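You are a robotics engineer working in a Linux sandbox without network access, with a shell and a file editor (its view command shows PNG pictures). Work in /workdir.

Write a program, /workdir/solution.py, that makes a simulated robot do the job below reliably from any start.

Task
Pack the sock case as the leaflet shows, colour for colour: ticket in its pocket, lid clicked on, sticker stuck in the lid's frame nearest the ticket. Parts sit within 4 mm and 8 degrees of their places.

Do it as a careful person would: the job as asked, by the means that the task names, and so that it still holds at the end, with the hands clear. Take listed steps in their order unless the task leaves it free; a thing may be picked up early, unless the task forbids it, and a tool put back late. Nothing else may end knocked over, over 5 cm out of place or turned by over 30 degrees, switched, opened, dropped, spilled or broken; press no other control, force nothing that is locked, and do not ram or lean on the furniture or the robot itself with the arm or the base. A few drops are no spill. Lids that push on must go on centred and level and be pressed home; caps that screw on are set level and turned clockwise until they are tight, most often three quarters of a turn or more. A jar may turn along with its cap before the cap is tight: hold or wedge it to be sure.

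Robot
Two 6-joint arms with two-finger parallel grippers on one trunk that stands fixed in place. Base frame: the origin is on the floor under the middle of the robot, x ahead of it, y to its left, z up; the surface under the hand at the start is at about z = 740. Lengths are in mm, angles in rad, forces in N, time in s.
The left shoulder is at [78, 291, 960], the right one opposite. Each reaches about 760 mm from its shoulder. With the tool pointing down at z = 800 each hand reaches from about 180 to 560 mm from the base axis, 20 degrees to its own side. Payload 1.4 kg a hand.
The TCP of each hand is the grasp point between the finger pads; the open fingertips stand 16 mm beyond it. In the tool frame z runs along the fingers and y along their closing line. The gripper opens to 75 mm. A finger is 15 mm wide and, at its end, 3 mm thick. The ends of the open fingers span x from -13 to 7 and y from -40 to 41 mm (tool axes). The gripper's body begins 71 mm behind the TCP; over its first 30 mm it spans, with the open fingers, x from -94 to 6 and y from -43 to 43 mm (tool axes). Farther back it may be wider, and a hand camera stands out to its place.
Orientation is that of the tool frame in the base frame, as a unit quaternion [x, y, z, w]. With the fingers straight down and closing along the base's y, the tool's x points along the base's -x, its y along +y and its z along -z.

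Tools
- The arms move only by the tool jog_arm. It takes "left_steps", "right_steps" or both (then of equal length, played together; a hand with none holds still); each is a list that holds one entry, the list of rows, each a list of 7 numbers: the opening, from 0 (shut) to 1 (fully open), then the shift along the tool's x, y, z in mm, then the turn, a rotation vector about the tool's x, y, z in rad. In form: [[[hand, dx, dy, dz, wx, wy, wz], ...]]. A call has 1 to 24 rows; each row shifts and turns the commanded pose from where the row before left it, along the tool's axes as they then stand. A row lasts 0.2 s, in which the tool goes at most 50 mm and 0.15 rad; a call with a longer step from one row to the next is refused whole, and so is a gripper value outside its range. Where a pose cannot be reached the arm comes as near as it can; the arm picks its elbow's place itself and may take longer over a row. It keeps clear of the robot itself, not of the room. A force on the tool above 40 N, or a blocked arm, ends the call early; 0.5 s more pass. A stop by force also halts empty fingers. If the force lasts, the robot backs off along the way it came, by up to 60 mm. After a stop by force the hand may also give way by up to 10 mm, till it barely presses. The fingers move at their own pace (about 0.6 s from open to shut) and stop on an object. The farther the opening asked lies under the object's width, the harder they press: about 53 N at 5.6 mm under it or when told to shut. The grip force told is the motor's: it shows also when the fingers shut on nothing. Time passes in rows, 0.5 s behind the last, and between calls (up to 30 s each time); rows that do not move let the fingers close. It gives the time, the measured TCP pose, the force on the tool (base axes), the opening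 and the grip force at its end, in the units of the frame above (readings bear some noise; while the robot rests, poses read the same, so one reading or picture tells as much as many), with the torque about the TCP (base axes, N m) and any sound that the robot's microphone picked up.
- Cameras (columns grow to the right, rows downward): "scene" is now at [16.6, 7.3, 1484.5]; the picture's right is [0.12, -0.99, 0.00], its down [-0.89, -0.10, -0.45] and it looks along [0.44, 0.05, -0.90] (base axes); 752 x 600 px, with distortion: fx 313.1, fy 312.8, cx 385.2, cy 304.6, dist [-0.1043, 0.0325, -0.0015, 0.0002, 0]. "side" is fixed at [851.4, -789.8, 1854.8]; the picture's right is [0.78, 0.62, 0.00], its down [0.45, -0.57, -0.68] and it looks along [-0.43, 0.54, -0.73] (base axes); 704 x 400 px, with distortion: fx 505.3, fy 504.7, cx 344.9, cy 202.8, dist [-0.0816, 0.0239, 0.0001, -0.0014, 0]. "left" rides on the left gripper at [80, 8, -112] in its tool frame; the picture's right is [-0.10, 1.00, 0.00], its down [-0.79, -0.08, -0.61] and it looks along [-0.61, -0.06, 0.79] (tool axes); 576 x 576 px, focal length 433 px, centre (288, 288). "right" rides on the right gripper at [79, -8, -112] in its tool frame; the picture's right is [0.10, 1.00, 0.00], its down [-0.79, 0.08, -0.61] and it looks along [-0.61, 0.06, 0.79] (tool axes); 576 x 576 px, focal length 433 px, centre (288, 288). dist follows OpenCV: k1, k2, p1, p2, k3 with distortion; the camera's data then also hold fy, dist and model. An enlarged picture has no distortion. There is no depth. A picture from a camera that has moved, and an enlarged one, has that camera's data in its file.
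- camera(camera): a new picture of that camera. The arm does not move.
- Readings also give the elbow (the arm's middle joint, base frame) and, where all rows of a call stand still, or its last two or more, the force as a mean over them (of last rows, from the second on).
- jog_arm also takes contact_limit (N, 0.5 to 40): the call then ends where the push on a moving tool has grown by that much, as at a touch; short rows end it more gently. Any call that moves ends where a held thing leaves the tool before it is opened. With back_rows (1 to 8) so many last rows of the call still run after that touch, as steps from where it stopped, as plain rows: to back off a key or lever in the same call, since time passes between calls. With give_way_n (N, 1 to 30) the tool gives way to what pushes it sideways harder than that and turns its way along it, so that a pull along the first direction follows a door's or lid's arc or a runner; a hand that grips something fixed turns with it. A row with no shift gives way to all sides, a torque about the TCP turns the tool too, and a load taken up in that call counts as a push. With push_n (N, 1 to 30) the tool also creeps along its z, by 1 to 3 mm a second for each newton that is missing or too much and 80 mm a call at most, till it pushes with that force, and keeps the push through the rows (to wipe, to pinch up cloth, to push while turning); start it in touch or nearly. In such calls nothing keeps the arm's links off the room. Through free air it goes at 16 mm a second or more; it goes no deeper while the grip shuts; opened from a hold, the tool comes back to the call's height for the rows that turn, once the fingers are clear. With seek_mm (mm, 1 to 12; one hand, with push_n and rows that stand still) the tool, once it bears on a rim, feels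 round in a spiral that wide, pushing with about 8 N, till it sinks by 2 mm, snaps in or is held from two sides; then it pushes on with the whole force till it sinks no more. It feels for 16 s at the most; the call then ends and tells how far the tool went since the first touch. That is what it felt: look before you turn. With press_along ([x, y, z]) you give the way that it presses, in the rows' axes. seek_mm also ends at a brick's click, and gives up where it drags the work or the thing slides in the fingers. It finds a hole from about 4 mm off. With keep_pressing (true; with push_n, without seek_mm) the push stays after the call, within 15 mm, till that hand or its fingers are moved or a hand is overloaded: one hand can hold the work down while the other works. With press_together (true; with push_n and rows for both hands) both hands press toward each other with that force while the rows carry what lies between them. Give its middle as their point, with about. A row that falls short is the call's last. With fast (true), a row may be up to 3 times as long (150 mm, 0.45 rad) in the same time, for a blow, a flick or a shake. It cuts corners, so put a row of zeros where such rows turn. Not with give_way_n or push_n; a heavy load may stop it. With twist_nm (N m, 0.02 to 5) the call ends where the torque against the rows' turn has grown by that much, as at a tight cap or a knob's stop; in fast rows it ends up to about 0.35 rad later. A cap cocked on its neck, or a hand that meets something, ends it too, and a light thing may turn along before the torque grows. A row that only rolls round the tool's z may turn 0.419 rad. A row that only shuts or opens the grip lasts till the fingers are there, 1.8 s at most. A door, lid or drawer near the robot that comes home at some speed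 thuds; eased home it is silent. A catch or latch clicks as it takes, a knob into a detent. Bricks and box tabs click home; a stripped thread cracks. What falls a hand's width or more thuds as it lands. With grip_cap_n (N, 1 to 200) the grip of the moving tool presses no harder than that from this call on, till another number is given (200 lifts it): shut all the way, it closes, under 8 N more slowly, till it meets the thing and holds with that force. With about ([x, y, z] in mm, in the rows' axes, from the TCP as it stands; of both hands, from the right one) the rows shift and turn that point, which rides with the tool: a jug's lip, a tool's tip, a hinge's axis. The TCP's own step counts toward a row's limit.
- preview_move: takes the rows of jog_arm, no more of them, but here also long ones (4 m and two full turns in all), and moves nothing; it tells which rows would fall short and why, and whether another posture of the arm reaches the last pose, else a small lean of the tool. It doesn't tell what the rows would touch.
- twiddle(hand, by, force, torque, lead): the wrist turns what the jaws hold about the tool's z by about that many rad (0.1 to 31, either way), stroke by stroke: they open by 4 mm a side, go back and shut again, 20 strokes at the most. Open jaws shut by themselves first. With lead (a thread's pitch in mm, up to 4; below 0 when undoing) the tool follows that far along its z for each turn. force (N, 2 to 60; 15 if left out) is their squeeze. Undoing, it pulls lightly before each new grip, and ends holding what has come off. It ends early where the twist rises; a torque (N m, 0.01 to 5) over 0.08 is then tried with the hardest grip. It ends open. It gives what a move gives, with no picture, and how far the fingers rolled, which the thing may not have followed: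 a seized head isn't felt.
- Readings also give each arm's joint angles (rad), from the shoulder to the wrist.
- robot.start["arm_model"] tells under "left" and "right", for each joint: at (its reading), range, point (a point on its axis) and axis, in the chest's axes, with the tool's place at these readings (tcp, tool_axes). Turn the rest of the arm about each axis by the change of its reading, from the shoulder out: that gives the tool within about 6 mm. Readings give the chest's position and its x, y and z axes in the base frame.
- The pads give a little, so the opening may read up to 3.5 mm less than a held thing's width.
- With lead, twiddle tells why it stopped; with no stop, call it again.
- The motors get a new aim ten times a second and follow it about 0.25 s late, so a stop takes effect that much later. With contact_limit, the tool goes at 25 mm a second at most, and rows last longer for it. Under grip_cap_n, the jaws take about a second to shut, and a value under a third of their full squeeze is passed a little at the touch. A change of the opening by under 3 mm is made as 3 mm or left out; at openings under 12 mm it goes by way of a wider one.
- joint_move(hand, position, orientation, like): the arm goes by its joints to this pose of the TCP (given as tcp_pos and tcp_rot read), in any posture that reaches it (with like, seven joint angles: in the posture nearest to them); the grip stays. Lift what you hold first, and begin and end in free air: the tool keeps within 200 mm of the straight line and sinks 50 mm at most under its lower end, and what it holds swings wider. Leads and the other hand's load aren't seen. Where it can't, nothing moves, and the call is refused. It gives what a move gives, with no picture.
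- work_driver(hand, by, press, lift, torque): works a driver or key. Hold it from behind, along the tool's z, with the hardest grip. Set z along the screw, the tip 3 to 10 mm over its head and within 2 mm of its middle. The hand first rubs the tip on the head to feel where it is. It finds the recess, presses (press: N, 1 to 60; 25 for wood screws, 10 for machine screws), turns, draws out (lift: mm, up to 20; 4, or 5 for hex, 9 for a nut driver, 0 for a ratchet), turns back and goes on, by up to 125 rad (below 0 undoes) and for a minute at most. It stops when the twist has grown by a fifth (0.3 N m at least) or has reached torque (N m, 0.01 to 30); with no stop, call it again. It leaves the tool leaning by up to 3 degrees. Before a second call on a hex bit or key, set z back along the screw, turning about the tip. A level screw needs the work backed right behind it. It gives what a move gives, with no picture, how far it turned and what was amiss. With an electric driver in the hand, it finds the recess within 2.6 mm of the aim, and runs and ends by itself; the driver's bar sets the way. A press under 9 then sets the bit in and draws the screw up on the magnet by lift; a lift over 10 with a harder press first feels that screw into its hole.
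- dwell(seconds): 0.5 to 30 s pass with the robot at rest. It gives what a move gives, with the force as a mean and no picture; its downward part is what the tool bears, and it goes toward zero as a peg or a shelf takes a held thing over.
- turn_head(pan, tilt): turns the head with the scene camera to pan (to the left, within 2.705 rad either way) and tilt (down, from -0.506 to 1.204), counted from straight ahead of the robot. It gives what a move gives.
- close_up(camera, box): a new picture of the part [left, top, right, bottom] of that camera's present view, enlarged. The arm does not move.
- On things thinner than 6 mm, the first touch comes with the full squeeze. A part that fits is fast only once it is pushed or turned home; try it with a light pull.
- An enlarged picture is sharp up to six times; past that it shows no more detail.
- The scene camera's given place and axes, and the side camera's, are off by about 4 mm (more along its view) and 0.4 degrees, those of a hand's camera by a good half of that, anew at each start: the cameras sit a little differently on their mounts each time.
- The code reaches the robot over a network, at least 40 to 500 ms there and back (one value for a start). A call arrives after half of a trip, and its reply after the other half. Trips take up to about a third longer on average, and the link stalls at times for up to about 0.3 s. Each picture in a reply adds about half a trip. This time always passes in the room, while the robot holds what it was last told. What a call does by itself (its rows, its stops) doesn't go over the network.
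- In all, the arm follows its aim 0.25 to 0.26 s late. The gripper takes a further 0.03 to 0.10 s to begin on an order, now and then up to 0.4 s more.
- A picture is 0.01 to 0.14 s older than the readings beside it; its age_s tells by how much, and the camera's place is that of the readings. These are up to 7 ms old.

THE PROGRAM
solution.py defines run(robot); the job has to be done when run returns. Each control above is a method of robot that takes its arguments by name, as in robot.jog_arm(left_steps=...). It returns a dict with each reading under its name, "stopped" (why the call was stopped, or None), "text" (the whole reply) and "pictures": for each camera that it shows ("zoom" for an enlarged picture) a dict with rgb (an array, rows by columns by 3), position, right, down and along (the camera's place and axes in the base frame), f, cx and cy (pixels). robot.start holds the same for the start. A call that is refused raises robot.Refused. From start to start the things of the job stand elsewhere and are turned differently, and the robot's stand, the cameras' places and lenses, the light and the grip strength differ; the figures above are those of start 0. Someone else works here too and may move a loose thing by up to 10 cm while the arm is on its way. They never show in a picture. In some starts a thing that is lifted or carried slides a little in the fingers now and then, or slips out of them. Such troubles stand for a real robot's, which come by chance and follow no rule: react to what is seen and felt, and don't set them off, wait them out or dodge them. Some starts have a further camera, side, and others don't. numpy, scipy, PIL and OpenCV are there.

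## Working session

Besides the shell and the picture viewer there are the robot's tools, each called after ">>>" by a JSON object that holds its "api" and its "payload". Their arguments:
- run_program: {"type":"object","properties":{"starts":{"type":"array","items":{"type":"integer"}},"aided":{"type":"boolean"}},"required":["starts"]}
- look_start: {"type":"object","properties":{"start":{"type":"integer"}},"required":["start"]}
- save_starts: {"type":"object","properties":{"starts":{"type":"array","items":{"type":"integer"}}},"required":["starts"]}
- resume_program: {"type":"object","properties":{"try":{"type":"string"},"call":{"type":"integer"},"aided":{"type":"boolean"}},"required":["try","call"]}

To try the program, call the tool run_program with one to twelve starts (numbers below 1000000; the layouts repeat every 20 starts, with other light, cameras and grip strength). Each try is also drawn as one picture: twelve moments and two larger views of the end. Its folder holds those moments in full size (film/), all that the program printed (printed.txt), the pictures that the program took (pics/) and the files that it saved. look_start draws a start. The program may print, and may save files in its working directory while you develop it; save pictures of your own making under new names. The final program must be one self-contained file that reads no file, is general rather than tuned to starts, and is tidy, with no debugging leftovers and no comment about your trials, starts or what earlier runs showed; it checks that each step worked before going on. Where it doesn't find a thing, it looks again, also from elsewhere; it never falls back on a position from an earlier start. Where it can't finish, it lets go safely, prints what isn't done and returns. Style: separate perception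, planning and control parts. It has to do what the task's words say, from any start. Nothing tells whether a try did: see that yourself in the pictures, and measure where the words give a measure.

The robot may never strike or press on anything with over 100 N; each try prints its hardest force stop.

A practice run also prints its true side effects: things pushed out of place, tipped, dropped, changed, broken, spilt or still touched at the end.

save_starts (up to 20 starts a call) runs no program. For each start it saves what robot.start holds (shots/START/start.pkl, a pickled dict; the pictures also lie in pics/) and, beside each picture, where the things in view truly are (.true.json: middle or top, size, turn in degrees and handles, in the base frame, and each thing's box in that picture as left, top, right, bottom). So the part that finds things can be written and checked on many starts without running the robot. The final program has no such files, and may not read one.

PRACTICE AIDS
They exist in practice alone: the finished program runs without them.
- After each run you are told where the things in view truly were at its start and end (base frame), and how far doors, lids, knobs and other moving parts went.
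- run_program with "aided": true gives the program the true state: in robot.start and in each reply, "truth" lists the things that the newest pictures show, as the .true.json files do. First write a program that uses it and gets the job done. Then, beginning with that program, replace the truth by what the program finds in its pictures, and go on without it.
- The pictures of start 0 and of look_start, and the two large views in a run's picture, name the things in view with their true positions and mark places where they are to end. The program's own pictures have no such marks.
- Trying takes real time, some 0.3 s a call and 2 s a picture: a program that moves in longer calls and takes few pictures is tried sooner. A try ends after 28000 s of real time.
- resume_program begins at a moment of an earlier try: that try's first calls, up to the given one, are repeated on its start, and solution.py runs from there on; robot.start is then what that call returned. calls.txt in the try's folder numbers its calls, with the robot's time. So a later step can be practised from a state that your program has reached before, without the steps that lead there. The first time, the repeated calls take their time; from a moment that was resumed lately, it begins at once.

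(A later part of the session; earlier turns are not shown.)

```bash
cd /workdir; ls; ls src dev runs; wc -l src/*.py; cat dev/build.sh
```

```text
__pycache__
dev
pics
runs
shots
solution.py
src
start0
view
dev:
G.pkl
V.pkl
base.py
build.sh
cal.pkl
cal1.py
cal2.py
cal3.py
cal4.py
cases.pkl
ctl.py
data.py
e1.py
e13.py
e14.py
e15.py
e16.py
e17.py
e18.py
e2.py
e3.py
e4.py
e5.py
e6.py
e7.py
e8.py
f1.py
f2.py
feas.py
feas2.py
feas3.py
fit0.py
fr1.py
ideal.py
k_job_old.py
lib.py
log.sh
mont.py
p1.py
plot.py
prep.py
r10.py
r4.py
r5.py
r6.py
r7.py
r8.py
r9.py
reach.py
reach2.py
resume.json
resume.py
roll1.py
roll2.py
roll3.py
rolltop.npy
src_v1
sub.py
t1.py
t2.py
t3.py
t4.py
t5.py
t6.py
t7.py
tri1.py
v1.py
x7.pkl

runs:
002_start0
003_start0
004_start0
005_start0
006_start0
007_start0
008_start0
009_start0
010_start0
011_start1
011_start11
011_start13
011_start15
011_start16
011_start17
011_start18
011_start19
011_start2
011_start4
011_start6
011_start9
012_start0
013_start17
014_start17
015_start16
016_start16
017_start6
018_start16
019_start0
020_start0

src:
a_geometry.py
b_kinematics.py
c_view.py
d_shapes.py
e_rolls.py
f_calibration.py
g_planning.py
h_control.py
j_bench.py
k_job.py
   93 src/a_geometry.py
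   61 src/b_kinematics.py
  253 src/c_view.py
  165 src/d_shapes.py
  110 src/e_rolls.py
   57 src/f_calibration.py
  190 src/g_planning.py
  260 src/h_control.py
  174 src/j_bench.py
  549 src/k_job.py
 1912 total
#!/bin/bash
cd /workdir; if [ "$1" = final ]; then cat src/*.py | grep -v '#D$' | cat -s | python3 -c "
import sys,re; s=sys.stdin.read(); s=re.sub(r'\n+(?=(class |def |# ===|# ---))','\n\n\n',s); print(s,end='')" > solution.py; else cat src/*.py > solution.py; [ -n "$1" ] && cat dev/$1 >> solution.py; fi; python3 -m py_compile solution.py
```

```bash
cd /workdir; cat src/k_job.py
```

```text
class Load:
    """A thing in a hand: its pose there, and its place in the case's frame."""

    def __init__(self, arm, held, place):
        self.arm, self.held, self.place = arm, held, place

    @property
    def pose(self):
        return self.arm.pose @ self.held

    def hand(self, T):
        """The hand's pose that brings the thing to T."""
        return T @ inverse(self.held)

    def check(self, view, shape, what, slip, least=0.5):
        """Measures anew where the thing lies in the hand; slip is its doubt in the hand's axes."""
        hand = self.arm.pose
        root = carry(self.pose[:3, 3] - hand[:3, 3]) @ spread(*slip, axes=hand)
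        fit, slid = (locate(view, shape, self.pose, scale * root, draws=2500, first=10) for scale in (1, 3))
        print("   held", round(fit.share, 2), fit.count, xyt(inverse(self.pose) @ fit.T), "|", slid.count, xyt(inverse(self.pose) @ slid.T))  #D
        if slid.count > 1.15 * fit.count + 3:
            fit = slid
        dump("held", view, (shape, fit.T))  #D
        if fit.share < least:
            raise Trouble(f"the {what} isn't seen in the {self.arm.side} hand")
        self.held = inverse(hand) @ fit.T


def feasible(move, what):
    print("  plan", what, move.arm.side, round(move.merit, 2), "pitch", round(np.arccos(-move.pick[2, 2]) / DEG))  #D
    if move.merit <= -0.1:
        raise Trouble(f"no hand can move the {what}")
    return move


def close_on(arm, T, axes, widths, what, force=200.0, within=(0.8, 2, 1.5, 1.5, 0.7, 0.6)):
    """Lowers the open hand to a grasp and shuts it; returns where it stood just before."""
    opened = arm.opening * arm.FULL_GAP
    arm.move(raised(T, 22), step=10)
    arm.settle(raised(T, 22), 2 * np.array(within), axes=axes, tries=4)
    arm.move(T, step=8)
    if not arm.settle(T, within, axes=axes) and np.linalg.norm(difference(arm.pose, T)[:3]) > 5:
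        raise Trouble(f"the fingers don't get round the {what}")
    before = arm.pose
    arm.grip(0, force)
    print("   gap", arm.gap, xyt(inverse(T) @ arm.pose))  #D
    if not widths[0] < arm.gap < widths[1]:
        arm.grip(opened)
        raise Trouble(f"the fingers missed the {what}")
    return before


def pinched(hand, T, grasp):
    """The pose in the hand of a thing at T, which the shutting fingers centre and square up."""
    off = difference(grasp, inverse(T) @ hand)
    return inverse(displaced(grasp, off * (0, 1, 1, 1, 0, 0)))


def slide(bench, move, shape, T, gap, widths, what):
    """Slides a thing at T over the mat."""
    arm = feasible(move, what).arm
    arm.grip(gap)
    arm.travel(raised(move.pick, 45), TRAVEL_HEIGHT)
    seen = arm.sight(arm.look(), shape, T, spread(2, 2, yaw=1), what, 0.35) @ inverse(T)
    close_on(arm, seen @ move.pick, np.eye(4), widths, what, within=(1.5, 1.5, 1.5, 2, 2, 2))
    try:
        arm.move(seen @ move.place, step=5, free=False)
        arm.settle(seen @ move.place, (2, 2, 2, 2, 2, 2), tries=4)
    finally:
        arm.grip(gap)
    arm.move(raised(arm.pose, 30), step=10, free=False)
    bench.park(arm)


class Preparation:
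    """Finds the things, learns the arms' errors, and slides within reach what lies beyond it."""

    name = "the things found and within reach"

    def __init__(self, bench):
        self.bench, self.calibrated = bench, []

    def take(self):
        bench = self.bench
        bench.find_case()
        bench.find_rack()
        bench.find_lid()
        bench.find_block()
        bench.find_rolls()
        for arm in bench.arms:
            if arm not in self.calibrated:
                bench.calibrate(arm)
                self.calibrated.append(arm)
                bench.park(arm)
        if not self.case_tried and self.case_ease() < 0.3:
            self.draw_case_in()
        if not self.rack_tried and self.rack_ease() < EASY:
            self.push_rack_out()

    case_tried = rack_tried = False

    def case_ease(self):
        bench = self.bench
        return plan_lid(bench.arms, bench.lid, either_way(bench.case @ shift(z=LID_SEAT)), LID_LIFTS,
                        bench.obstacles()).merit

    def rack_ease(self):
        bench = self.bench
        return plan_card(bench.arms, TICKET, bench.rack @ TICKET.in_rack, [bench.case @ POCKET],
                         bench.obstacles()).merit

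    def draw_case_in(self):
        bench = self.bench
        front = POCKET_FRONT - apply(inverse(bench.case), bench.block[:3, 3])[0] - BLOCK_HALF[0]
        nearer = np.clip(front - 6, 0, 33)
        vector = bench.case[:3, :3] @ (-nearer, -np.sqrt(44 ** 2 - nearer ** 2), 0)
        move = plan_case_slide(bench.arms, bench.case, vector, bench.obstacles())
        slide(bench, move, CASE, bench.case, RIM_GAP, (0.5, 6), "case")
        self.case_tried, bench.case = True, pose(p=vector) @ bench.case
        bench.find_case()

    def push_rack_out(self):
        bench = self.bench
        farther = np.clip(205 - apply(bench.rack, TICKET.in_rack[:3, 3])[0], 10, 40)
        gap = apply(inverse(bench.rack), bench.lid[:3, 3])[0] - LID_HALF[0] - RACK_HALF[0]
        if gap < farther + 1:
            target = shift(farther + 4 - gap) @ bench.lid
            move = plan_lid(bench.arms, bench.lid, [target], (40, 40), bench.obstacles())
            slide(bench, move, LID, bench.lid, HANDLE_GAP, HANDLE_WIDTHS, "lid")
            bench.lid = target
            bench.find_lid()
        move = plan_rack_slide(bench.arms, bench.rack, bench.racked[1], X * farther, bench.obstacles())
        slide(bench, move, rack_shape(bench.racked), bench.rack, CARD_GAP, CARD_WIDTHS, "rack")
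        self.rack_tried, bench.rack = True, shift(farther) @ bench.rack
        bench.find_rack()

    def done(self):
        return len(self.calibrated) == 2


class CardStep:
    """A card goes from the rack into a narrow place, its near corner first."""

    def __init__(self, bench, card, places, mouth, play):
        self.bench, self.card, self.places, self.mouth, self.play = bench, card, places, mouth, play
        self.name = f"the {card.name} in its place"

    def take(self):
        bench, card = self.bench, self.card
        bench.find_case()
        bench.find_rack()
        source = bench.rack @ card.in_rack
        move = feasible(plan_card(bench.arms[::-1], card, source, [bench.case @ T for T in self.places],
                                  bench.obstacles()), card.name)
        arm, grasp = move.arm, inverse(source) @ move.pick
        arm.grip(CARD_GAP)
        arm.travel(raised(move.pick, 50), TRAVEL_HEIGHT)
        view = arm.look()
        source = arm.sight(view, rack_shape(bench.racked), bench.rack, spread(2, 2, yaw=1), "rack",
                           0.3) @ card.in_rack
        fit = locate(view, card.racked, source, spread(1, 2, 0.5, 0.3, 0.5, 0.4), draws=1500, first=8)
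        print("   racked", round(fit.share, 2), fit.count, xyt(inverse(source) @ fit.T))  #D
        dump("racked", view, (card.racked, fit.T))  #D
        if fit.share < 0.4:
            raise Trouble(f"the {card.name} isn't seen in the rack")
        hand = close_on(arm, fit.T @ grasp, fit.T, CARD_WIDTHS, card.name)
        bench.racked = [other for other in bench.racked if other is not card]
        load = Load(arm, pinched(hand, fit.T, grasp), inverse(bench.case) @ move.place @ inverse(grasp))
        return load

    def aim(self, load, case, side, gap, height, tilt=0.0):
        """The hand's pose with the card's near lower corner that far from its end of the place."""
        end = np.sign(inverse(load.held)[1, 3])
        corner = shift(0, end * self.card.length / 2, 0)
        return load.hand(case @ load.place @ shift(side, end * (self.play - gap), height) @ corner
                         @ turn(-X * end * tilt) @ inverse(corner))

    def hover(self, load, gap, tilt):
        """Brings the card over its place, measures both there, and returns the case's pose."""
        bench, arm = self.bench, load.arm
        if arm.pose[2, 3] < TRAVEL_HEIGHT - 60:
            arm.move(raised(arm.pose, 35), step=8, free=False)
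        arm.travel(self.aim(load, bench.case, 0, gap, self.mouth + 16, tilt), TRAVEL_HEIGHT + 15)
        view = arm.look()
        load.check(view, self.card.held, self.card.name, (1.3, 0.15, 1.3, 0.1, 1.2, 0.1), 0.35)
        return bench.sight_case(arm, view, [apply(load.pose, self.card.corners())])

    def steady(self, load, case, T, within, tries=10):
        end = np.sign(inverse(load.held)[1, 3])
        corner = apply(load.held, Y * end * self.card.length / 2)
        return load.arm.settle(T, within, corner, case @ load.place, tries)

    def height(self, load, case):
        """How far the card's higher lower corner is over its seat."""
        print("   height", xyt(inverse(case @ load.place) @ load.pose), load.arm.force)  #D
        return apply(inverse(case @ load.place) @ load.pose, self.card.corners()[::2])[:, 2].max()

    def let_go(self, arm):
        arm.relax()
        arm.grip(CARD_GAP)
        arm.move(raised(arm.pose, 30), step=10, free=False)


class DividerStep(CardStep):
    def __init__(self, bench, card, place, gate):
        span = CASE_INNER[1] if abs(place[0, 0]) > 0.5 else CASE_INNER[0]
        super().__init__(bench, card, either_way(place), CASE_RIM - CASE_FLOOR, span - card.length / 2)
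        self.gate = gate

    def put(self, load):
        arm, tilt, mouth = load.arm, 14 / self.card.length, self.mouth
        case = self.hover(load, 2.5, tilt)

        def aim(*where):
            return self.aim(load, case, *where)

        arm.move(aim(0, 2.5, mouth + 4, tilt), step=5)
        self.steady(load, case, aim(0, 2.5, mouth + 4, tilt), (0.8, 0.9, 1.5, 0.7, 0.7, 0.3))
        arm.move(aim(0, 2.5, mouth - 5, tilt), step=4, free=False)
        self.steady(load, case, aim(0, 2.5, mouth - 5, tilt), (1, 1.3, 1.5, 1, 1, 0.3), 3)
        arm.move(aim(0, -1, mouth - 6, tilt), aim(0, -0.5, mouth - 7), step=3, free=False)
        for sweep in (1.2, 2.5, 4.0):
            arm.move(aim(0, 0, self.gate), step=4, free=False)
            self.steady(load, case, aim(0, 0, self.gate), (0.6, 2.5, 1.5, 0.6, 0.8, 0.25), 6)
            arm.move(*[aim(sweep * side, 0, self.gate - 4 - 2 * k)
                       for k, side in enumerate((0, 1, -1, 1, -1, 0))], step=2, free=False)
            arm.move(aim(0, 0, -3), step=5, free=False)
            if self.height(load, case) < 5:
                return self.let_go(arm)
        raise Trouble(f"the {self.card.name} doesn't go down")

    def done(self):
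        bench = self.bench
        bench.find_case()
        seat = bench.case @ self.places[0]
        fit = locate(bench.scene.latest, self.card.top, seat, spread(1.5, 1, 4, 2, 0, 0.7, seat), draws=2000)
        off = np.abs(apply(inverse(seat) @ fit.T, self.card.corners()) - self.card.corners()).max()
        print("  seated", round(fit.share, 2), xyt(inverse(seat) @ fit.T), round(off, 1))  #D
        dump("seated", bench.scene.latest, (self.card.top, fit.T))  #D
        return True


class TicketStep(CardStep):
    def __init__(self, bench):
        super().__init__(bench, TICKET, [POCKET], POCKET_TOP - POCKET[2, 3], SLOT_HALF - TICKET.length / 2)

    def put(self, load):
        arm, tilt, mouth = load.arm, 9 * DEG, self.mouth
        case = self.hover(load, 6, tilt)

        def aim(*where):
            return self.aim(load, case, *where)

        for sweep in (0.8, 2.0, 3.2):
            arm.move(aim(0, 6, mouth + 3, tilt), step=4)
            self.steady(load, case, aim(0, 6, mouth + 3, tilt), (0.4, 1.5, 1.2, 1, 1, 0.5))
            arm.look()  #D
            arm.move(*[aim(sweep * side, 6, mouth - 1 - k, tilt)
                       for k, side in enumerate((0, 1, -1, 1, -1, 0))], step=2, free=False)
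            self.height(load, case)  #D
            arm.move(aim(0, -1, mouth - 6, tilt), aim(0, -0.5, mouth - 8), aim(0, 0, -3), step=3, free=False)
            if self.height(load, case) < 6:
                self.bench.ticket_in = True
                return self.let_go(arm)
        raise Trouble("the ticket doesn't go into its pocket")

    def done(self):
        self.bench.find_case()
        return self.bench.ticket_in


class RollStep:
    """A roll of one colour goes into the middle of its cell."""

    def __init__(self, bench, colour, cell):
        self.bench, self.colour, self.cell = bench, colour, cell
        self.name = f"a {colour} roll in its cell"
        self.released = self.off = None

    def take(self):
        bench = self.bench
        if self.off is not None:
            return self.centre()
        bench.find_case()
        bench.find_rolls()
        rolls = [roll for roll in bench.loose if roll.colour == self.colour]
        if not rolls:
            raise Trouble(f"no {self.colour} roll is found")
        target = apply(bench.case, self.cell[:3, 3])
        move, roll = max(((plan_roll(bench.arms, roll.T[:3, 3], [target], bench.obstacles(roll)), roll)
                          for roll in rolls), key=lambda choice: choice[0].score)
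        what = f"{self.colour} roll"
        arm, grasp = feasible(move, what).arm, inverse(roll.T) @ move.pick
        arm.grip(ROLL_GAPS[0])
        arm.travel(raised(move.pick, 50), TRAVEL_HEIGHT)
        view = arm.look()
        seen = arm.sight(view, roll_shape(view, roll.T), roll.T, spread(2, 2, 1, yaw=4), what, 0.3)
        aim = pose(p=(seen - roll.T)[:3, 3]) @ move.pick
        hand = close_on(arm, aim, aim, ROLL_WIDTHS, what, ROLL_GRIP, (2, 1.5, 2, 1.2, 1.2, 5))
        held = inverse(hand) @ pose(roll.T[:3, :3], seen[:3, 3])
        held[1, 3] = 0
        bench.loose.remove(roll)
        return Load(arm, held, inverse(bench.case) @ move.place @ inverse(grasp))

    def put(self, load):
        bench, arm = self.bench, load.arm
        arm.travel(load.hand(raised(bench.case @ load.place, 76)), TRAVEL_HEIGHT)
        view = arm.look()
        load.check(view, roll_shape(view, load.pose), f"{self.colour} roll", (2.5, 0.5, 2.5, 0.5, 1, 2), 0.25)
        case = bench.sight_case(arm, view, [roll_outline(load.pose)])
        seat = load.hand(case @ load.place)
        arm.move(raised(seat, 49), step=8)
        arm.settle(raised(seat, 49), (1.2, 1.2, 2, 1.5, 1.5, 8), load.held[:3, 3])
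        arm.move(raised(seat, 10), step=8, free=False)
        print("   down", xyt(inverse(case @ self.cell) @ load.pose)[:3], arm.force)  #D
        if (arm.pose - seat)[2, 3] > 25:
            raise Trouble(f"the {self.colour} roll doesn't go into its cell")
        self.set_down(load, seat)

    def set_down(self, load, seat):
        arm = load.arm
        arm.settle(raised(seat, 6), (0.8, 0.8, 2, 1.5, 1.5, 8), load.held[:3, 3], tries=6)
        arm.move(raised(seat, 1), step=3, free=False)
        self.released = load, inverse(self.bench.case) @ arm.pose
        arm.grip(ROLL_GAPS[1])
        arm.move(raised(arm.pose, 35), step=10, free=False)

    def centre(self):
        """Takes the roll again as it was let go, and shifts it by what it lies off."""
        (load, hand), case = self.released, self.bench.case
        arm, off, self.off = load.arm, self.off, None
        arm.travel(raised(case @ hand, 35), TRAVEL_HEIGHT)
        close_on(arm, case @ hand, case @ hand, ROLL_WIDTHS, f"{self.colour} roll", ROLL_GRIP, (1, 1, 2, 1.2, 1.2, 3))
        seat = pose(p=-case[:3, :3] @ off) @ arm.pose
        arm.move(raised(arm.pose, 6), raised(seat, 6), step=3, free=False)
        self.set_down(load, seat)

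    def done(self):
        bench = self.bench
        bench.find_case()
        view, top = bench.scene.latest, bench.case @ self.cell @ shift(z=GROOVE_TOP)
        tops = find_spirals(view, top, (8, 8))
        print("  cell", [(round(a, 2), xyt(inverse(top) @ T)[:2], roll_colour(view, T, bench.white)) for a, T in tops])  #D
        if not tops:
            return False
        off = (inverse(top) @ tops[0][1])[:3, 3]
        if np.linalg.norm(off) > 2.6:
            self.off = off
            return False
        bench.packed.append(self.cell)
        return True


class LidStep:
    """The lid goes over one corner of the case first, then down level, and is pressed home."""

    name = "the lid clicked on"

    def __init__(self, bench):
        self.bench, self.clicked = bench, False

    def take(self):
        bench = self.bench
        bench.find_case()
        bench.find_lid()
        move = feasible(plan_lid(bench.arms[::-1], bench.lid, either_way(bench.case @ shift(z=LID_SEAT)),
                                 LID_LIFTS, bench.obstacles()), "lid")
        arm, grasp = move.arm, inverse(bench.lid) @ move.pick
        arm.grip(HANDLE_GAP)
        arm.travel(raised(move.pick, 55), TRAVEL_HEIGHT)
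        lid = arm.sight(arm.look(), LID, bench.lid, spread(2, 2, 1, yaw=0.5), "lid")
        hand = close_on(arm, lid @ grasp, lid, HANDLE_WIDTHS, "lid's handle", within=(1, 2, 1.2, 0.8, 0.8, 0.8))
        return Load(arm, pinched(hand, lid, grasp), inverse(bench.case) @ move.place @ inverse(grasp))

    def put(self, load):
        bench, arm = self.bench, load.arm
        signs = np.array([1.0, -np.sign(arm.kinematics.base[1]), 0])
        corner = pose(p=signs * (*CASE_OUTER, 0) + Z * LID_SEAT)

        def aim(case, out, height, rise):
            """The lid's leading corner that far out and over the rim, its neighbours higher by rise."""
            tilt = rise / 2 * np.array([-signs[1] / CASE_OUTER[1], signs[0] / CASE_OUTER[0], 0])
            return load.hand(case @ pose(p=out * signs + Z * (CASE_RIM - LID_SEAT + height)) @ corner
                             @ turn(tilt) @ inverse(corner) @ load.place)

        over = aim(bench.case, 0, 32, 0)
        if np.linalg.norm((arm.pose - over)[:2, 3]) > 30:
            arm.move(arm.highest(arm.pose, max(arm.pose[2, 3], over[2, 3] + 12)), step=10, free=False)
            arm.move(arm.highest(over, over[2, 3] + 12), step=20)
        arm.move(over, step=10)
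        view = arm.look()
        load.check(view, LID, "lid", (2, 0.5, 1.5, 0.6, 1.5, 0.6))
        case = bench.sight_case(arm, view, least=0.2)
        centre = load.held[:3, 3]
        arm.move(aim(case, 3, 4, 10), step=5)
        arm.settle(aim(case, 3, 4, 10), (0.8, 0.8, 1.2, 0.4, 0.4, 0.25), centre, case)
        arm.move(aim(case, 3, -6, 10), step=3, free=False)
        arm.settle(aim(case, 3, -6, 10), (1.2, 1.2, 1.2, 0.5, 0.5, 0.3), centre, case, 3)
        bench.scene.look(bench.case, (135, 150), 100)  #D
        arm.move(aim(case, -2.5, -6, 10), aim(case, -2, -8, 0), aim(case, 0, -13, 0), step=2.5, free=False)
        print("   down", xyt(inverse(case @ load.place) @ load.pose), arm.force)  #D
        heights = apply(inverse(case @ load.place) @ load.pose, lattice((-90, 90), (-120, 120), (0,)))[:, 2]
        if heights.max() > 8:
            raise Trouble("the lid rests on the case's rim")
        try:
            self.clicked = arm.press(34, centre, until=("snap", "click"))
            print("   snap", self.clicked, xyt(inverse(case @ load.place) @ load.pose), arm.force)  #D
        finally:
            arm.grip(HANDLE_GAP)
        bench.lid = bench.case @ load.place
        arm.move(raised(arm.pose, 35), step=10, free=False)

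    def done(self):
        self.bench.find_case()
        self.bench.find_lid()
        print("  lid", xyt(inverse(self.bench.case) @ self.bench.lid))  #D
        return self.clicked


class StickerStep:
    """The sticker is peeled off its block by its free end, laid far end first, and pressed."""

    name = "the sticker stuck in its frame"
    PEEL_TILT, LAY_TILT, FREE = 60 * DEG, 30 * DEG, 55.0

    def __init__(self, bench):
        self.bench = bench

    def frame(self, lid):
        """The lid's frame that is nearest the ticket, in the case's sense."""
        back = np.sign(lid[:3, 0] @ self.bench.case[:3, 0])
        return lid @ turn(Z * np.pi * (back < 0)) @ shift(-FRAME_X, 0, LID_TOP)

    def take(self):
        bench, arm = self.bench, self.bench.left
        bench.find_block()
        source = locate(bench.scene.latest, STICKER, bench.block @ STICKER_ON_BLOCK, spread(4, 4, yaw=3)).T
        print("  sticker", xyt(inverse(bench.block) @ source))  #D

        def hand(y, z, gap):
            return scooping(source, self.PEEL_TILT, y, z, gap)

        arm.grip(STICKER_GAP)
        arm.travel(hand(48, 22, STICKER_GAP), TRAVEL_HEIGHT + 30)
        source = arm.sight(arm.look(), STICKER, source, spread(2, 2, 1, yaw=1), "sticker")
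        arm.move(hand(44, 8, STICKER_GAP), hand(31, -14, STICKER_GAP), step=5)
        arm.settle(hand(28, -14, STICKER_GAP), (1.2, 1.2, 1.5, 1.5, 1.5, 1.5))
        arm.move(hand(22, 0, 30), step=4, gap=30, free=False, grip_cap_n=20)
        arm.move(hand(15, 7, 0), step=4, gap=0, free=False)
        arm.grip(0, 20)
        print("   gap", arm.gap, xyt(inverse(hand(15, 7, 0)) @ arm.pose))  #D
        arm.move(hand(4, 25, 0), hand(-6, 44, 0), hand(0, 75, 0), step=4, free=False)
        return Load(arm, inverse(scooping(np.eye(4), 0, self.FREE - STICKER_HALF[1], 0, 0)), None)

    def put(self, load):
        bench, arm = self.bench, load.arm
        far = shift(y=-STICKER_HALF[1])

        def aim(frame, height, free=None):
            """The sticker tipped up about its far end, or with only a free length off the lid."""
            lying = 0 if free is None else self.FREE - free
            return load.hand(frame @ shift(0, lying, height) @ far @ turn(X * self.LAY_TILT)
                             @ shift(y=-lying) @ inverse(far))

        arm.travel(aim(self.frame(bench.lid), 25), TRAVEL_HEIGHT)
        frame = self.frame(arm.sight(arm.look(), LID, bench.lid, spread(1, 1, yaw=0.5), "lid"))
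        tip = apply(load.held, far[:3, 3])
        arm.move(aim(frame, 8), step=4)
        arm.settle(aim(frame, 8), (0.7, 0.7, 1.2, 1, 1, 0.7), tip)
        view = bench.scene.look(frame @ shift(z=-10), (60, 80), 60)
        arm.look()  #D
        true = self.frame(bench.lid) @ inverse(frame)
        cover_gripper(view, true @ arm.pose, arm.gap)
        fit = locate(view, STICKER, true @ load.pose, spread(2, 3, 0.5, 2, 1, 2), draws=2000)
        print("   sticker held", round(fit.share, 2), fit.count, xyt(inverse(true @ load.pose) @ fit.T))  #D
        dump("stheld", view, (STICKER, fit.T))  #D
        arm.move(aim(frame, -2), step=3, free=False)
        arm.look()  #D
        arm.move(aim(frame, 0, 20), step=3, free=False)
        arm.look()  #D
        arm.grip(14)
        arm.move(frame @ shift(0, 25, 4) @ inverse(frame) @ arm.pose, step=3, free=False)
        arm.move(raised(arm.pose, 50), free=False)

    def done(self):
        bench = self.bench
        bench.find_lid()
        frame = self.frame(bench.lid)
        fit = locate(bench.scene.latest, STICKER, frame, spread(4, 4, yaw=4))
        print("  sticker", round(fit.share, 2), xyt(inverse(frame) @ fit.T))  #D
        dump("stuck", bench.scene.latest, (STICKER, fit.T))  #D
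        return True


def leaflet_steps(bench):
    """The steps in the leaflet's order; its rows of rolls run from the back, each from the left."""
    rows = (("teal", "white", "white", "teal"), ("red", "yellow", "red", "yellow"),
            ("black", "black", "blue", "blue"))
    steps = [Preparation(bench)]
    steps += [DividerStep(bench, card, level(x, 0, CASE_FLOOR), 38)
              for card, x in zip(LONG_DIVIDERS, (29, -29))]
    steps += [DividerStep(bench, card, level(0, y, CASE_FLOOR, np.pi / 2), 26)
              for card, y in zip(SHORT_DIVIDERS, (58, 0, -58))]
    steps += [RollStep(bench, colour, shift(x, y, CASE_FLOOR + ROLL_HALF))
              for x, row in zip((58, 0, -58), rows) for y, colour in zip((87, 29, -29, -87), row)]
    return steps + [TicketStep(bench), LidStep(bench), StickerStep(bench)]


def perform(bench, step, attempts=4):
    """Takes, puts and looks till the step is seen to be done; after trouble it looks afresh."""
    load = None
    for attempt in range(attempts):
        try:
            bench.stand_back()
            if load is not None and load.arm.holds():
                bench.find_case()
            else:
                load = step.take()
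            if load is not None:
                step.put(load)
            bench.stand_back()
            if step.done():
                return True
        except (Trouble, bench.robot.Refused) as trouble:
            print(f"Working on {step.name}: {trouble}")
    return False


def run(robot):
    bench = Bench(robot)
    steps = leaflet_steps(bench)
    import pickle; pickle.dump(robot.start, open("start.pkl", "wb"))  #D
    for index, step in enumerate(steps):
        print("==", index, step.name, max(a.time for a in bench.arms))  #D
        keep(bench, steps, index)  #D
        if not perform(bench, step):
            print("Not done:", "; ".join(step.name for step in steps[index:]))
            if bench.left.holds() or bench.right.holds() or index == 0: return  #D
            continue  #D
            return


def keep(bench, steps, index):  #D
    import pickle  #D
    skip = ("robot", "kinematics", "calibration", "trail")  #D
    arms = [({k: v for k, v in a.__dict__.items() if k not in skip}, {k: v for k, v in a.calibration.__dict__.items() if k not in skip}, a.trail.__dict__) for a in bench.arms]  #D
    state = {k: v for k, v in bench.__dict__.items() if k not in ("robot", "left", "right", "arms", "scene", "racked", "loose")}  #D
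    pickle.dump((arms, state, bench.scene.correction, [c.slot for c in bench.racked], max(a.time for a in bench.arms)), open("state%02d.pkl" % index, "wb"))  #D
```

```bash
cd /workdir; cat src/a_geometry.py src/b_kinematics.py src/c_view.py
```

```text
"""Packs the sock case as its leaflet shows: dividers, rolls, ticket, lid and sticker.

Lengths are in mm and poses are 4 x 4 matrices in the base frame. The file has four parts:
geometry, perception, planning and control; the steps of the job come last.
"""
import itertools

import cv2
import numpy as np
from scipy import ndimage
from scipy.optimize import least_squares
from scipy.signal import fftconvolve
from scipy.spatial.transform import Rotation

# =============================================================================================
# Geometry
# =============================================================================================

X, Y, Z = np.eye(3)
DEG = np.pi / 180


def rot(vector):
    return Rotation.from_rotvec(np.asarray(vector, float)).as_matrix()


def rotvec(R):
    return Rotation.from_matrix(R).as_rotvec()


def skew(v):
    return np.array([[0, -v[2], v[1]], [v[2], 0, -v[0]], [-v[1], v[0], 0]])


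def pose(R=None, p=None):
    T = np.eye(4)
    if R is not None:
        T[:3, :3] = R
    if p is not None:
        T[:3, 3] = p
    return T


def shift(x=0.0, y=0.0, z=0.0):
    return pose(p=(x, y, z))


def turn(vector):
    return pose(rot(vector))


def level(x, y, z, yaw=0.0):
    return pose(rot(Z * yaw), (x, y, z))


def inverse(T):
    return pose(T[:3, :3].T, -T[:3, :3].T @ T[:3, 3])


def apply(T, points):
    return np.asarray(points, float) @ T[:3, :3].T + T[:3, 3]


def heading(T):
    return np.arctan2(T[1, 0], T[0, 0])


def difference(A, B):
    """The twist (shift, turn about A's origin, in base axes) that takes pose A to pose B."""
    return np.r_[B[:3, 3] - A[:3, 3], rotvec(B[:3, :3] @ A[:3, :3].T)]


def displaced(T, twist):
    return pose(rot(twist[3:]) @ T[:3, :3], T[:3, 3] + twist[:3])


def carry(offset):
    """Matrix that restates a twist about a point as a twist about that point plus offset."""
    M = np.eye(6)
    M[:3, 3:] = -skew(offset)
    return M


def orthonormal(R):
    u, _, v = np.linalg.svd(R)
    return u @ v


def tool(yaw=0.0, pitch=0.0, roll=0.0):
    """Fingers down, pointing away from the camera's side by pitch; yaw 0 has the camera at -x."""
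    return turn(Z * yaw) @ pose(np.diag([-1.0, 1.0, -1.0])) @ turn(-Y * pitch) @ turn(X * roll)


class Kinematics:
    """Closed-form model of an arm, in the right arm's sense of joint angles; it takes arrays too."""

    SHOULDER, UPPER, WRIST = 20.0, 264.2, 74.1
    FOREARM = np.array([-60.2, 0.0, 244.9])
    HAND = np.array([44.1, 0.0, 166.4])
    BEND = np.arctan2(-FOREARM[0], FOREARM[2])

    def __init__(self, model):
        self.base = np.array([60.0, np.sign(model["point"][0][1]) * 300.0, 960.0])
        self.limits = np.array(model["range"])[[0, 1, 3, 4, 5, 6]] - np.c_[[0, 0, 0, 0, 1, 0]] * np.pi / 2
        if self.base[1] > 0:
            self.limits[[0, 4, 5]] = -self.limits[[0, 4, 5], ::-1]
        self.limits[2, 0] = self.BEND + 0.15

    def links(self, q):
        offsets = (self.base, X * self.SHOULDER, Z * self.UPPER, self.FOREARM, Z * self.WRIST, 0 * Z)
        planes = ((0, 1), (2, 0), (2, 0), (2, 0), (1, 2), (0, 1))
        T, frames = np.eye(4), []
        for offset, (i, j), angle in zip(offsets, planes, np.moveaxis(q, -1, 0)):
            step = np.tile(pose(p=offset), angle.shape + (1, 1))
            step[..., i, i] = step[..., j, j] = np.cos(angle)
            step[..., j, i], step[..., i, j] = np.sin(angle), -np.sin(angle)
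            T = T @ step
            frames.append(T)
        return frames

    def forward(self, q):
        return self.links(q)[-1] @ pose(p=self.HAND)

    def jacobian(self, q, point=(0, 0, 0)):
        """Twist of the tool, about a point of the tool, for each joint."""
        frames = self.links(q)
        at = frames[-1] @ np.r_[self.HAND + point, 1]
        axes = np.stack([T[..., :3, k] for T, k in zip(frames, (2, 1, 1, 1, 0, 2))], -1)
        levers = np.stack([at[..., :3] - T[..., :3, 3] for T in frames], -1)
        return np.concatenate([np.cross(axes, levers, axis=-2), axes], -2)

    def solve(self, T):
        """Joint angles for a pose; out of reach the elbow lies straight."""
        R = T[..., :3, :3]
        wrist = T[..., :3, 3] - R @ self.HAND - self.base
        swing = np.arctan2(wrist[..., 1], wrist[..., 0])
        c, s = np.cos(swing)[..., None], np.sin(swing)[..., None]
        outward, sideways = c * R[..., 0, :] + s * R[..., 1, :], c * R[..., 1, :] - s * R[..., 0, :]
        lean = np.arctan2(outward[..., 2], R[..., 2, 2]) % (2 * np.pi)
        r = np.hypot(wrist[..., 0], wrist[..., 1]) - self.SHOULDER - self.WRIST * np.sin(lean)
        h = wrist[..., 2] - self.WRIST * np.cos(lean)
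        a, b = self.UPPER, np.linalg.norm(self.FOREARM)
        fold = np.arccos(np.clip((r * r + h * h - a * a - b * b) / (2 * a * b), -1, 1))
        shoulder = np.arctan2(r, h) - np.arctan2(b * np.sin(fold), a + b * np.cos(fold))
        elbow = fold + self.BEND
        return np.stack([swing, shoulder, elbow, lean - shoulder - elbow,
                         np.arcsin(np.clip(-sideways[..., 2], -1, 1)),
                         np.arctan2(sideways[..., 0], sideways[..., 1])], -1)

    def room(self, q):
        """The least distance of any joint from its limits."""
        return np.minimum(q - self.limits[:, 0], self.limits[:, 1] - q).min(-1)


# =============================================================================================
# Perception: pictures and edge fitting
# =============================================================================================


class View:
    """A picture with its camera; hidden(points) tells which points the robot itself covers."""

    def __init__(self, picture, T=None):
        self.rgb = np.asarray(picture["rgb"])
        axes = np.array([picture["right"], picture["down"], picture["along"]], float).T
        self.reported = pose(orthonormal(axes), picture["position"])
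        self.T = self.reported if T is None else T
        self.f = np.array([picture["f"], picture.get("fy", picture["f"])], float)
        self.centre = np.array([picture["cx"], picture["cy"]], float)
        self.k = np.array(picture.get("dist", np.zeros(5)), float)
        self.size = np.array(self.rgb.shape[1::-1])
        self.mask = np.zeros(self.rgb.shape[:2], np.uint8)
        self._maps = {}

    @property
    def eye(self):
        return self.T[:3, 3]

    def project(self, points):
        local = (np.asarray(points) - self.eye) @ self.T[:3, :3]
        n = local[..., :2] / np.maximum(local[..., 2:], 1.0)
        if self.k.any():
            r2 = np.minimum((n * n).sum(-1, keepdims=True), 3.0)
            n = n * (1 + self.k[0] * r2 + self.k[1] * r2 * r2)
        return n * self.f + self.centre

    def shows(self, uv, margin=3):
        inside = ((uv > margin) & (uv < self.size - margin)).all(-1)
        pixel = np.clip(uv, 0, self.size - 1).astype(int)
        return inside & (self.mask[pixel[..., 1], pixel[..., 0]] == 0)

    def cover(self, points, grow=5):
        """Masks the convex body that these points span."""
        hull = cv2.convexHull(np.clip(self.project(points), -2e4, 2e4).astype(np.int32))
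        cv2.fillConvexPoly(self.mask, hull, 1)
        cv2.polylines(self.mask, [hull], True, 1, max(1, 2 * grow))

    def feature(self, kind):
        if kind not in self._maps:
            self._maps[kind] = kind(cv2.GaussianBlur(self.rgb.astype(np.float32), (0, 0), 0.6))
        return self._maps[kind]

    def sample(self, image, points):
        return read_pixels(image, self.project(points))


def read_pixels(image, uv):
    grid = (uv - 0.5).astype(np.float32).reshape(-1, uv.shape[-2], 2)
    values = cv2.remap(image, grid, None, cv2.INTER_LINEAR, borderMode=cv2.BORDER_REPLICATE)
    return values.reshape(uv.shape[:-1] + image.shape[2:])


def whiteness(rgb):
    return np.log(rgb.min(-1) + 8)


def brightness(rgb):
    return np.log(rgb.mean(-1) + 8)


def warmth(rgb):
    return np.log((rgb[..., 0] + 15) / (rgb[..., 2] + 15))


def tan(rgb):
    return np.log(rgb[..., 0] + 8) + 0.5 * warmth(rgb)


def blueness(rgb):
    return -warmth(rgb)


def edge(a, b, falling, step=4.0, trim=0.0):
    """Samples (point, direction, way in which the feature falls) along a straight edge."""
    a, b = np.asarray(a, float), np.asarray(b, float)
    length = np.linalg.norm(b - a)
    count = max(2, int((length - 2 * trim) / step) + 1)
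    along = np.linspace(trim, length - trim, count)[:, None]
    direction = (b - a) / length
    return np.hstack([a + along * direction, np.tile(np.r_[direction, falling], (count, 1))])


def project_edges(view, edges, T):
    """Base points, pixels and pixel normals (toward the falling side) of edge samples."""
    points = apply(T, edges[:, :3])
    uv = view.project(points)
    tangent = view.project(points + edges[:, 3:6] @ T[:3, :3].T) - uv
    falling = view.project(points + edges[:, 6:9] @ T[:3, :3].T) - uv
    normal = np.c_[-tangent[:, 1], tangent[:, 0]]
    normal /= np.linalg.norm(normal, axis=1, keepdims=True) + 1e-9
    return points, uv, normal * np.where((normal * falling).sum(1) < 0, -1, 1)[:, None]


def edge_offsets(image, uv, normal, reach, contrast):
    """How far along each normal the nearest clear fall of the image lies (NaN for none)."""
    steps = np.arange(-reach - 2, reach + 2.5)
    across = uv[:, None] + steps[None, :, None] * normal[:, None]
    tangent = normal[:, None, ::-1] * [-1, 1]
    profile = sum(read_pixels(image, across + k * tangent) for k in (-2, 0, 2)) / 3
    fall = profile[:, :-2] - profile[:, 2:]
    middle, steps = fall[:, 1:-1], steps[2:-2]
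    peak = (middle >= fall[:, :-2]) & (middle > fall[:, 2:]) & (middle > contrast)
    score = np.where(peak, np.sqrt(np.abs(middle)) * (1 - 0.6 * (steps / reach) ** 2), 0)
    best, row = score.argmax(1), np.arange(len(uv))
    a, b, c = fall[row, best], fall[row, best + 1], fall[row, best + 2]
    offset = steps[best] + 0.5 * (a - c) / np.minimum(a - 2 * b + c, -1e-6)
    return np.where(score.max(1) > 0, offset, np.nan)


class Shape:
    """A thing's visible edges as a function of the eye's place in the thing's frame."""

    def __init__(self, edges, feature, contrast=0.05):
        self.edges, self.feature, self.contrast = edges, feature, contrast

    def seen_from(self, view, T):
        return self.edges(apply(inverse(T), view.eye))


class Fit:
    """A fitted pose, its twist covariance, the share of edges that agree and their number."""

    def __init__(self, T, cov, share, count):
        self.T, self.cov, self.share, self.count = T, cov, share, count

    def doubt(self, point=(0, 0, 0)):
        """Standard deviations in base axes of a point of the thing."""
        M = carry(self.T[:3, :3] @ np.asarray(point, float))[:3]
        return np.sqrt(np.diag(M @ self.cov @ M.T))


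def refine(views, shape, T0, root, x=None, reaches=(8, 5, 3, 2, 2), noise=1.0):
    """Fits the pose displaced(T0, root @ x), x standard normal, to the edges in the views."""
    x = np.zeros(root.shape[1]) if x is None else x.copy()
    for reach in reaches:
        T = displaced(T0, root @ x)
        rows, offsets = [], []
        for view in views:
            points, uv, normal = project_edges(view, shape.seen_from(view, T), T)
            shown = view.shows(uv)
            if not shown.any():
                continue
            points, uv, normal = points[shown], uv[shown], normal[shown]
            slope = np.stack([((view.project(points + 0.1 * axis) - uv) * normal).sum(1) * 10
                              for axis in np.eye(3)], 1)
            rows.append(np.hstack([slope, np.cross(points - T[:3, 3], slope)]) @ root)
            offsets.append(edge_offsets(view.feature(shape.feature), uv, normal, reach,
                                        shape.contrast))
        if not rows:
            return Fit(T, root @ root.T, 0.0, 0)
        offsets = np.concatenate(offsets)
        found = np.isfinite(offsets)
        J, r = np.vstack(rows)[found], offsets[found]
        step = np.zeros_like(x)
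        for scale in np.geomspace(reach, max(0.5, reach / 6), 6):
            weight = 1 / (1 + ((r - J @ step) / scale) ** 2) ** 2 / noise ** 2
            information = J.T @ (J * weight[:, None]) + np.eye(len(x))
            step = np.linalg.solve(information, J.T @ (weight * r) - x)
        x += step
    count = int((np.abs(r - J @ step) < 1).sum())
    cov = root @ np.linalg.solve(information, root.T)
    return Fit(displaced(T0, root @ x), cov, count / len(offsets), count)


def edge_distances(view, shape, bins=12):
    """For each direction of fall, every pixel's distance from an edge that falls that way."""
    key = (shape.feature, shape.contrast)
    if key not in view._maps:
        image = view.feature(shape.feature)
        dx, dy = (cv2.Sobel(image, cv2.CV_32F, *order) / 4 for order in ((1, 0), (0, 1)))
        gain = 200 / shape.contrast
        ridge = cv2.Canny(*(np.clip(d * gain, -3e4, 3e4).astype(np.int16) for d in (dx, dy)),
                          300, 500, L2gradient=True) > 0
        way = np.arctan2(-dy, -dx)
        view._maps[key] = np.stack([cv2.distanceTransform(
            (~(ridge & (np.cos(way - 2 * np.pi * k / bins) > np.cos(1.5 * np.pi / bins)))
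             ).astype(np.uint8), cv2.DIST_L2, 3) for k in range(bins)])
    return view._maps[key]


def search(view, shape, T0, root, draws=6000, keep=4, first=14.0):
    """Annealed random search for the x (as in refine) whose edges lie nearest the picture's."""
    rng = np.random.default_rng(0)
    distances = edge_distances(view, shape)
    edges = shape.seen_from(view, T0)
    edges = edges[np.linspace(0, len(edges) - 1, min(len(edges), 110)).astype(int)]
    points, uv, normal = project_edges(view, edges, T0)
    ways = edges[:, 3:6] @ T0[:3, :3].T
    tangent = view.project(points + ways) - uv
    ways *= np.sign(tangent[:, 0] * normal[:, 1] - tangent[:, 1] * normal[:, 0])[:, None]

    def cost(xs, limit):
        twists = xs @ root.T
        turns = Rotation.from_rotvec(twists[:, 3:]).as_matrix().transpose(0, 2, 1)
        moved = (points - T0[:3, 3]) @ turns + (T0[:3, 3] + twists[:, None, :3])
        at = view.project(moved)
        way = view.project(moved + ways @ turns) - at
        angle = np.arctan2(way[..., 0], -way[..., 1]) / (2 * np.pi) * len(distances)
        pixel = np.clip(at, 0, view.size - 1).astype(int)
        gap = distances[np.round(angle).astype(int) % len(distances), pixel[..., 1], pixel[..., 0]]
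        miss = np.where(view.shows(at), np.minimum(gap / limit, 1), 0.6)
        return miss.mean(1) + 0.002 * (xs * xs).sum(1)

    xs = rng.normal(size=(draws, root.shape[1]))
    slope = np.stack([(view.project(apply(displaced(T0, 0.01 * column), edges[:, :3])) - uv)
                      .ravel() * 100 for column in root.T], 1) / np.sqrt(len(edges))
    stiffness = slope.T @ slope
    for limit in np.geomspace(first, 3, 6):
        order = np.argsort(cost(xs, limit))
        seeds = distinct(xs[order[:600]], stiffness, limit / 2, 40)
        cov = np.linalg.inv(stiffness / (limit / 3) ** 2 + 4 * np.eye(len(stiffness)))
        noise = rng.normal(size=(len(seeds), 50, len(cov))) @ np.linalg.cholesky(cov).T
        noise[:, 0] = 0
        xs = (seeds[:, None] + noise).reshape(-1, len(cov))
    return distinct(xs[np.argsort(cost(xs, 3))[:600]], stiffness, 4, keep)


def distinct(xs, metric, apart, count):
    """The first few of xs that lie more than apart from each other."""
    chosen = []
    while len(xs) and len(chosen) < count:
        chosen.append(xs[0])
        gap = xs - xs[0]
        xs = xs[((gap @ metric) * gap).sum(1) > apart ** 2]
    return np.array(chosen)


def locate(view, shape, T0, root, **options):
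    """Searches for a shape round a pose and returns the best refined fit."""
    fits = [refine([view], shape, T0, root, x, reaches=(6, 4, 3, 2, 2))
            for x in search(view, shape, T0, root, **options)]
    return max(fits, key=lambda fit: fit.count)


def spread(x=0.0, y=0.0, z=0.0, roll=0.0, pitch=0.0, yaw=0.0, axes=None):
    """Square root of a twist covariance, from deviations in mm and degrees along some axes."""
    sigma = np.array([x, y, z, roll * DEG, pitch * DEG, yaw * DEG])
    root = np.diag(sigma)[:, sigma > 0]
    return root if axes is None else np.kron(np.eye(2), axes[:3, :3]) @ root


def combined(*roots):
    """Square root of the sum of some covariances."""
    u, sigma, _ = np.linalg.svd(np.hstack(roots), full_matrices=False)
    return u * sigma
```

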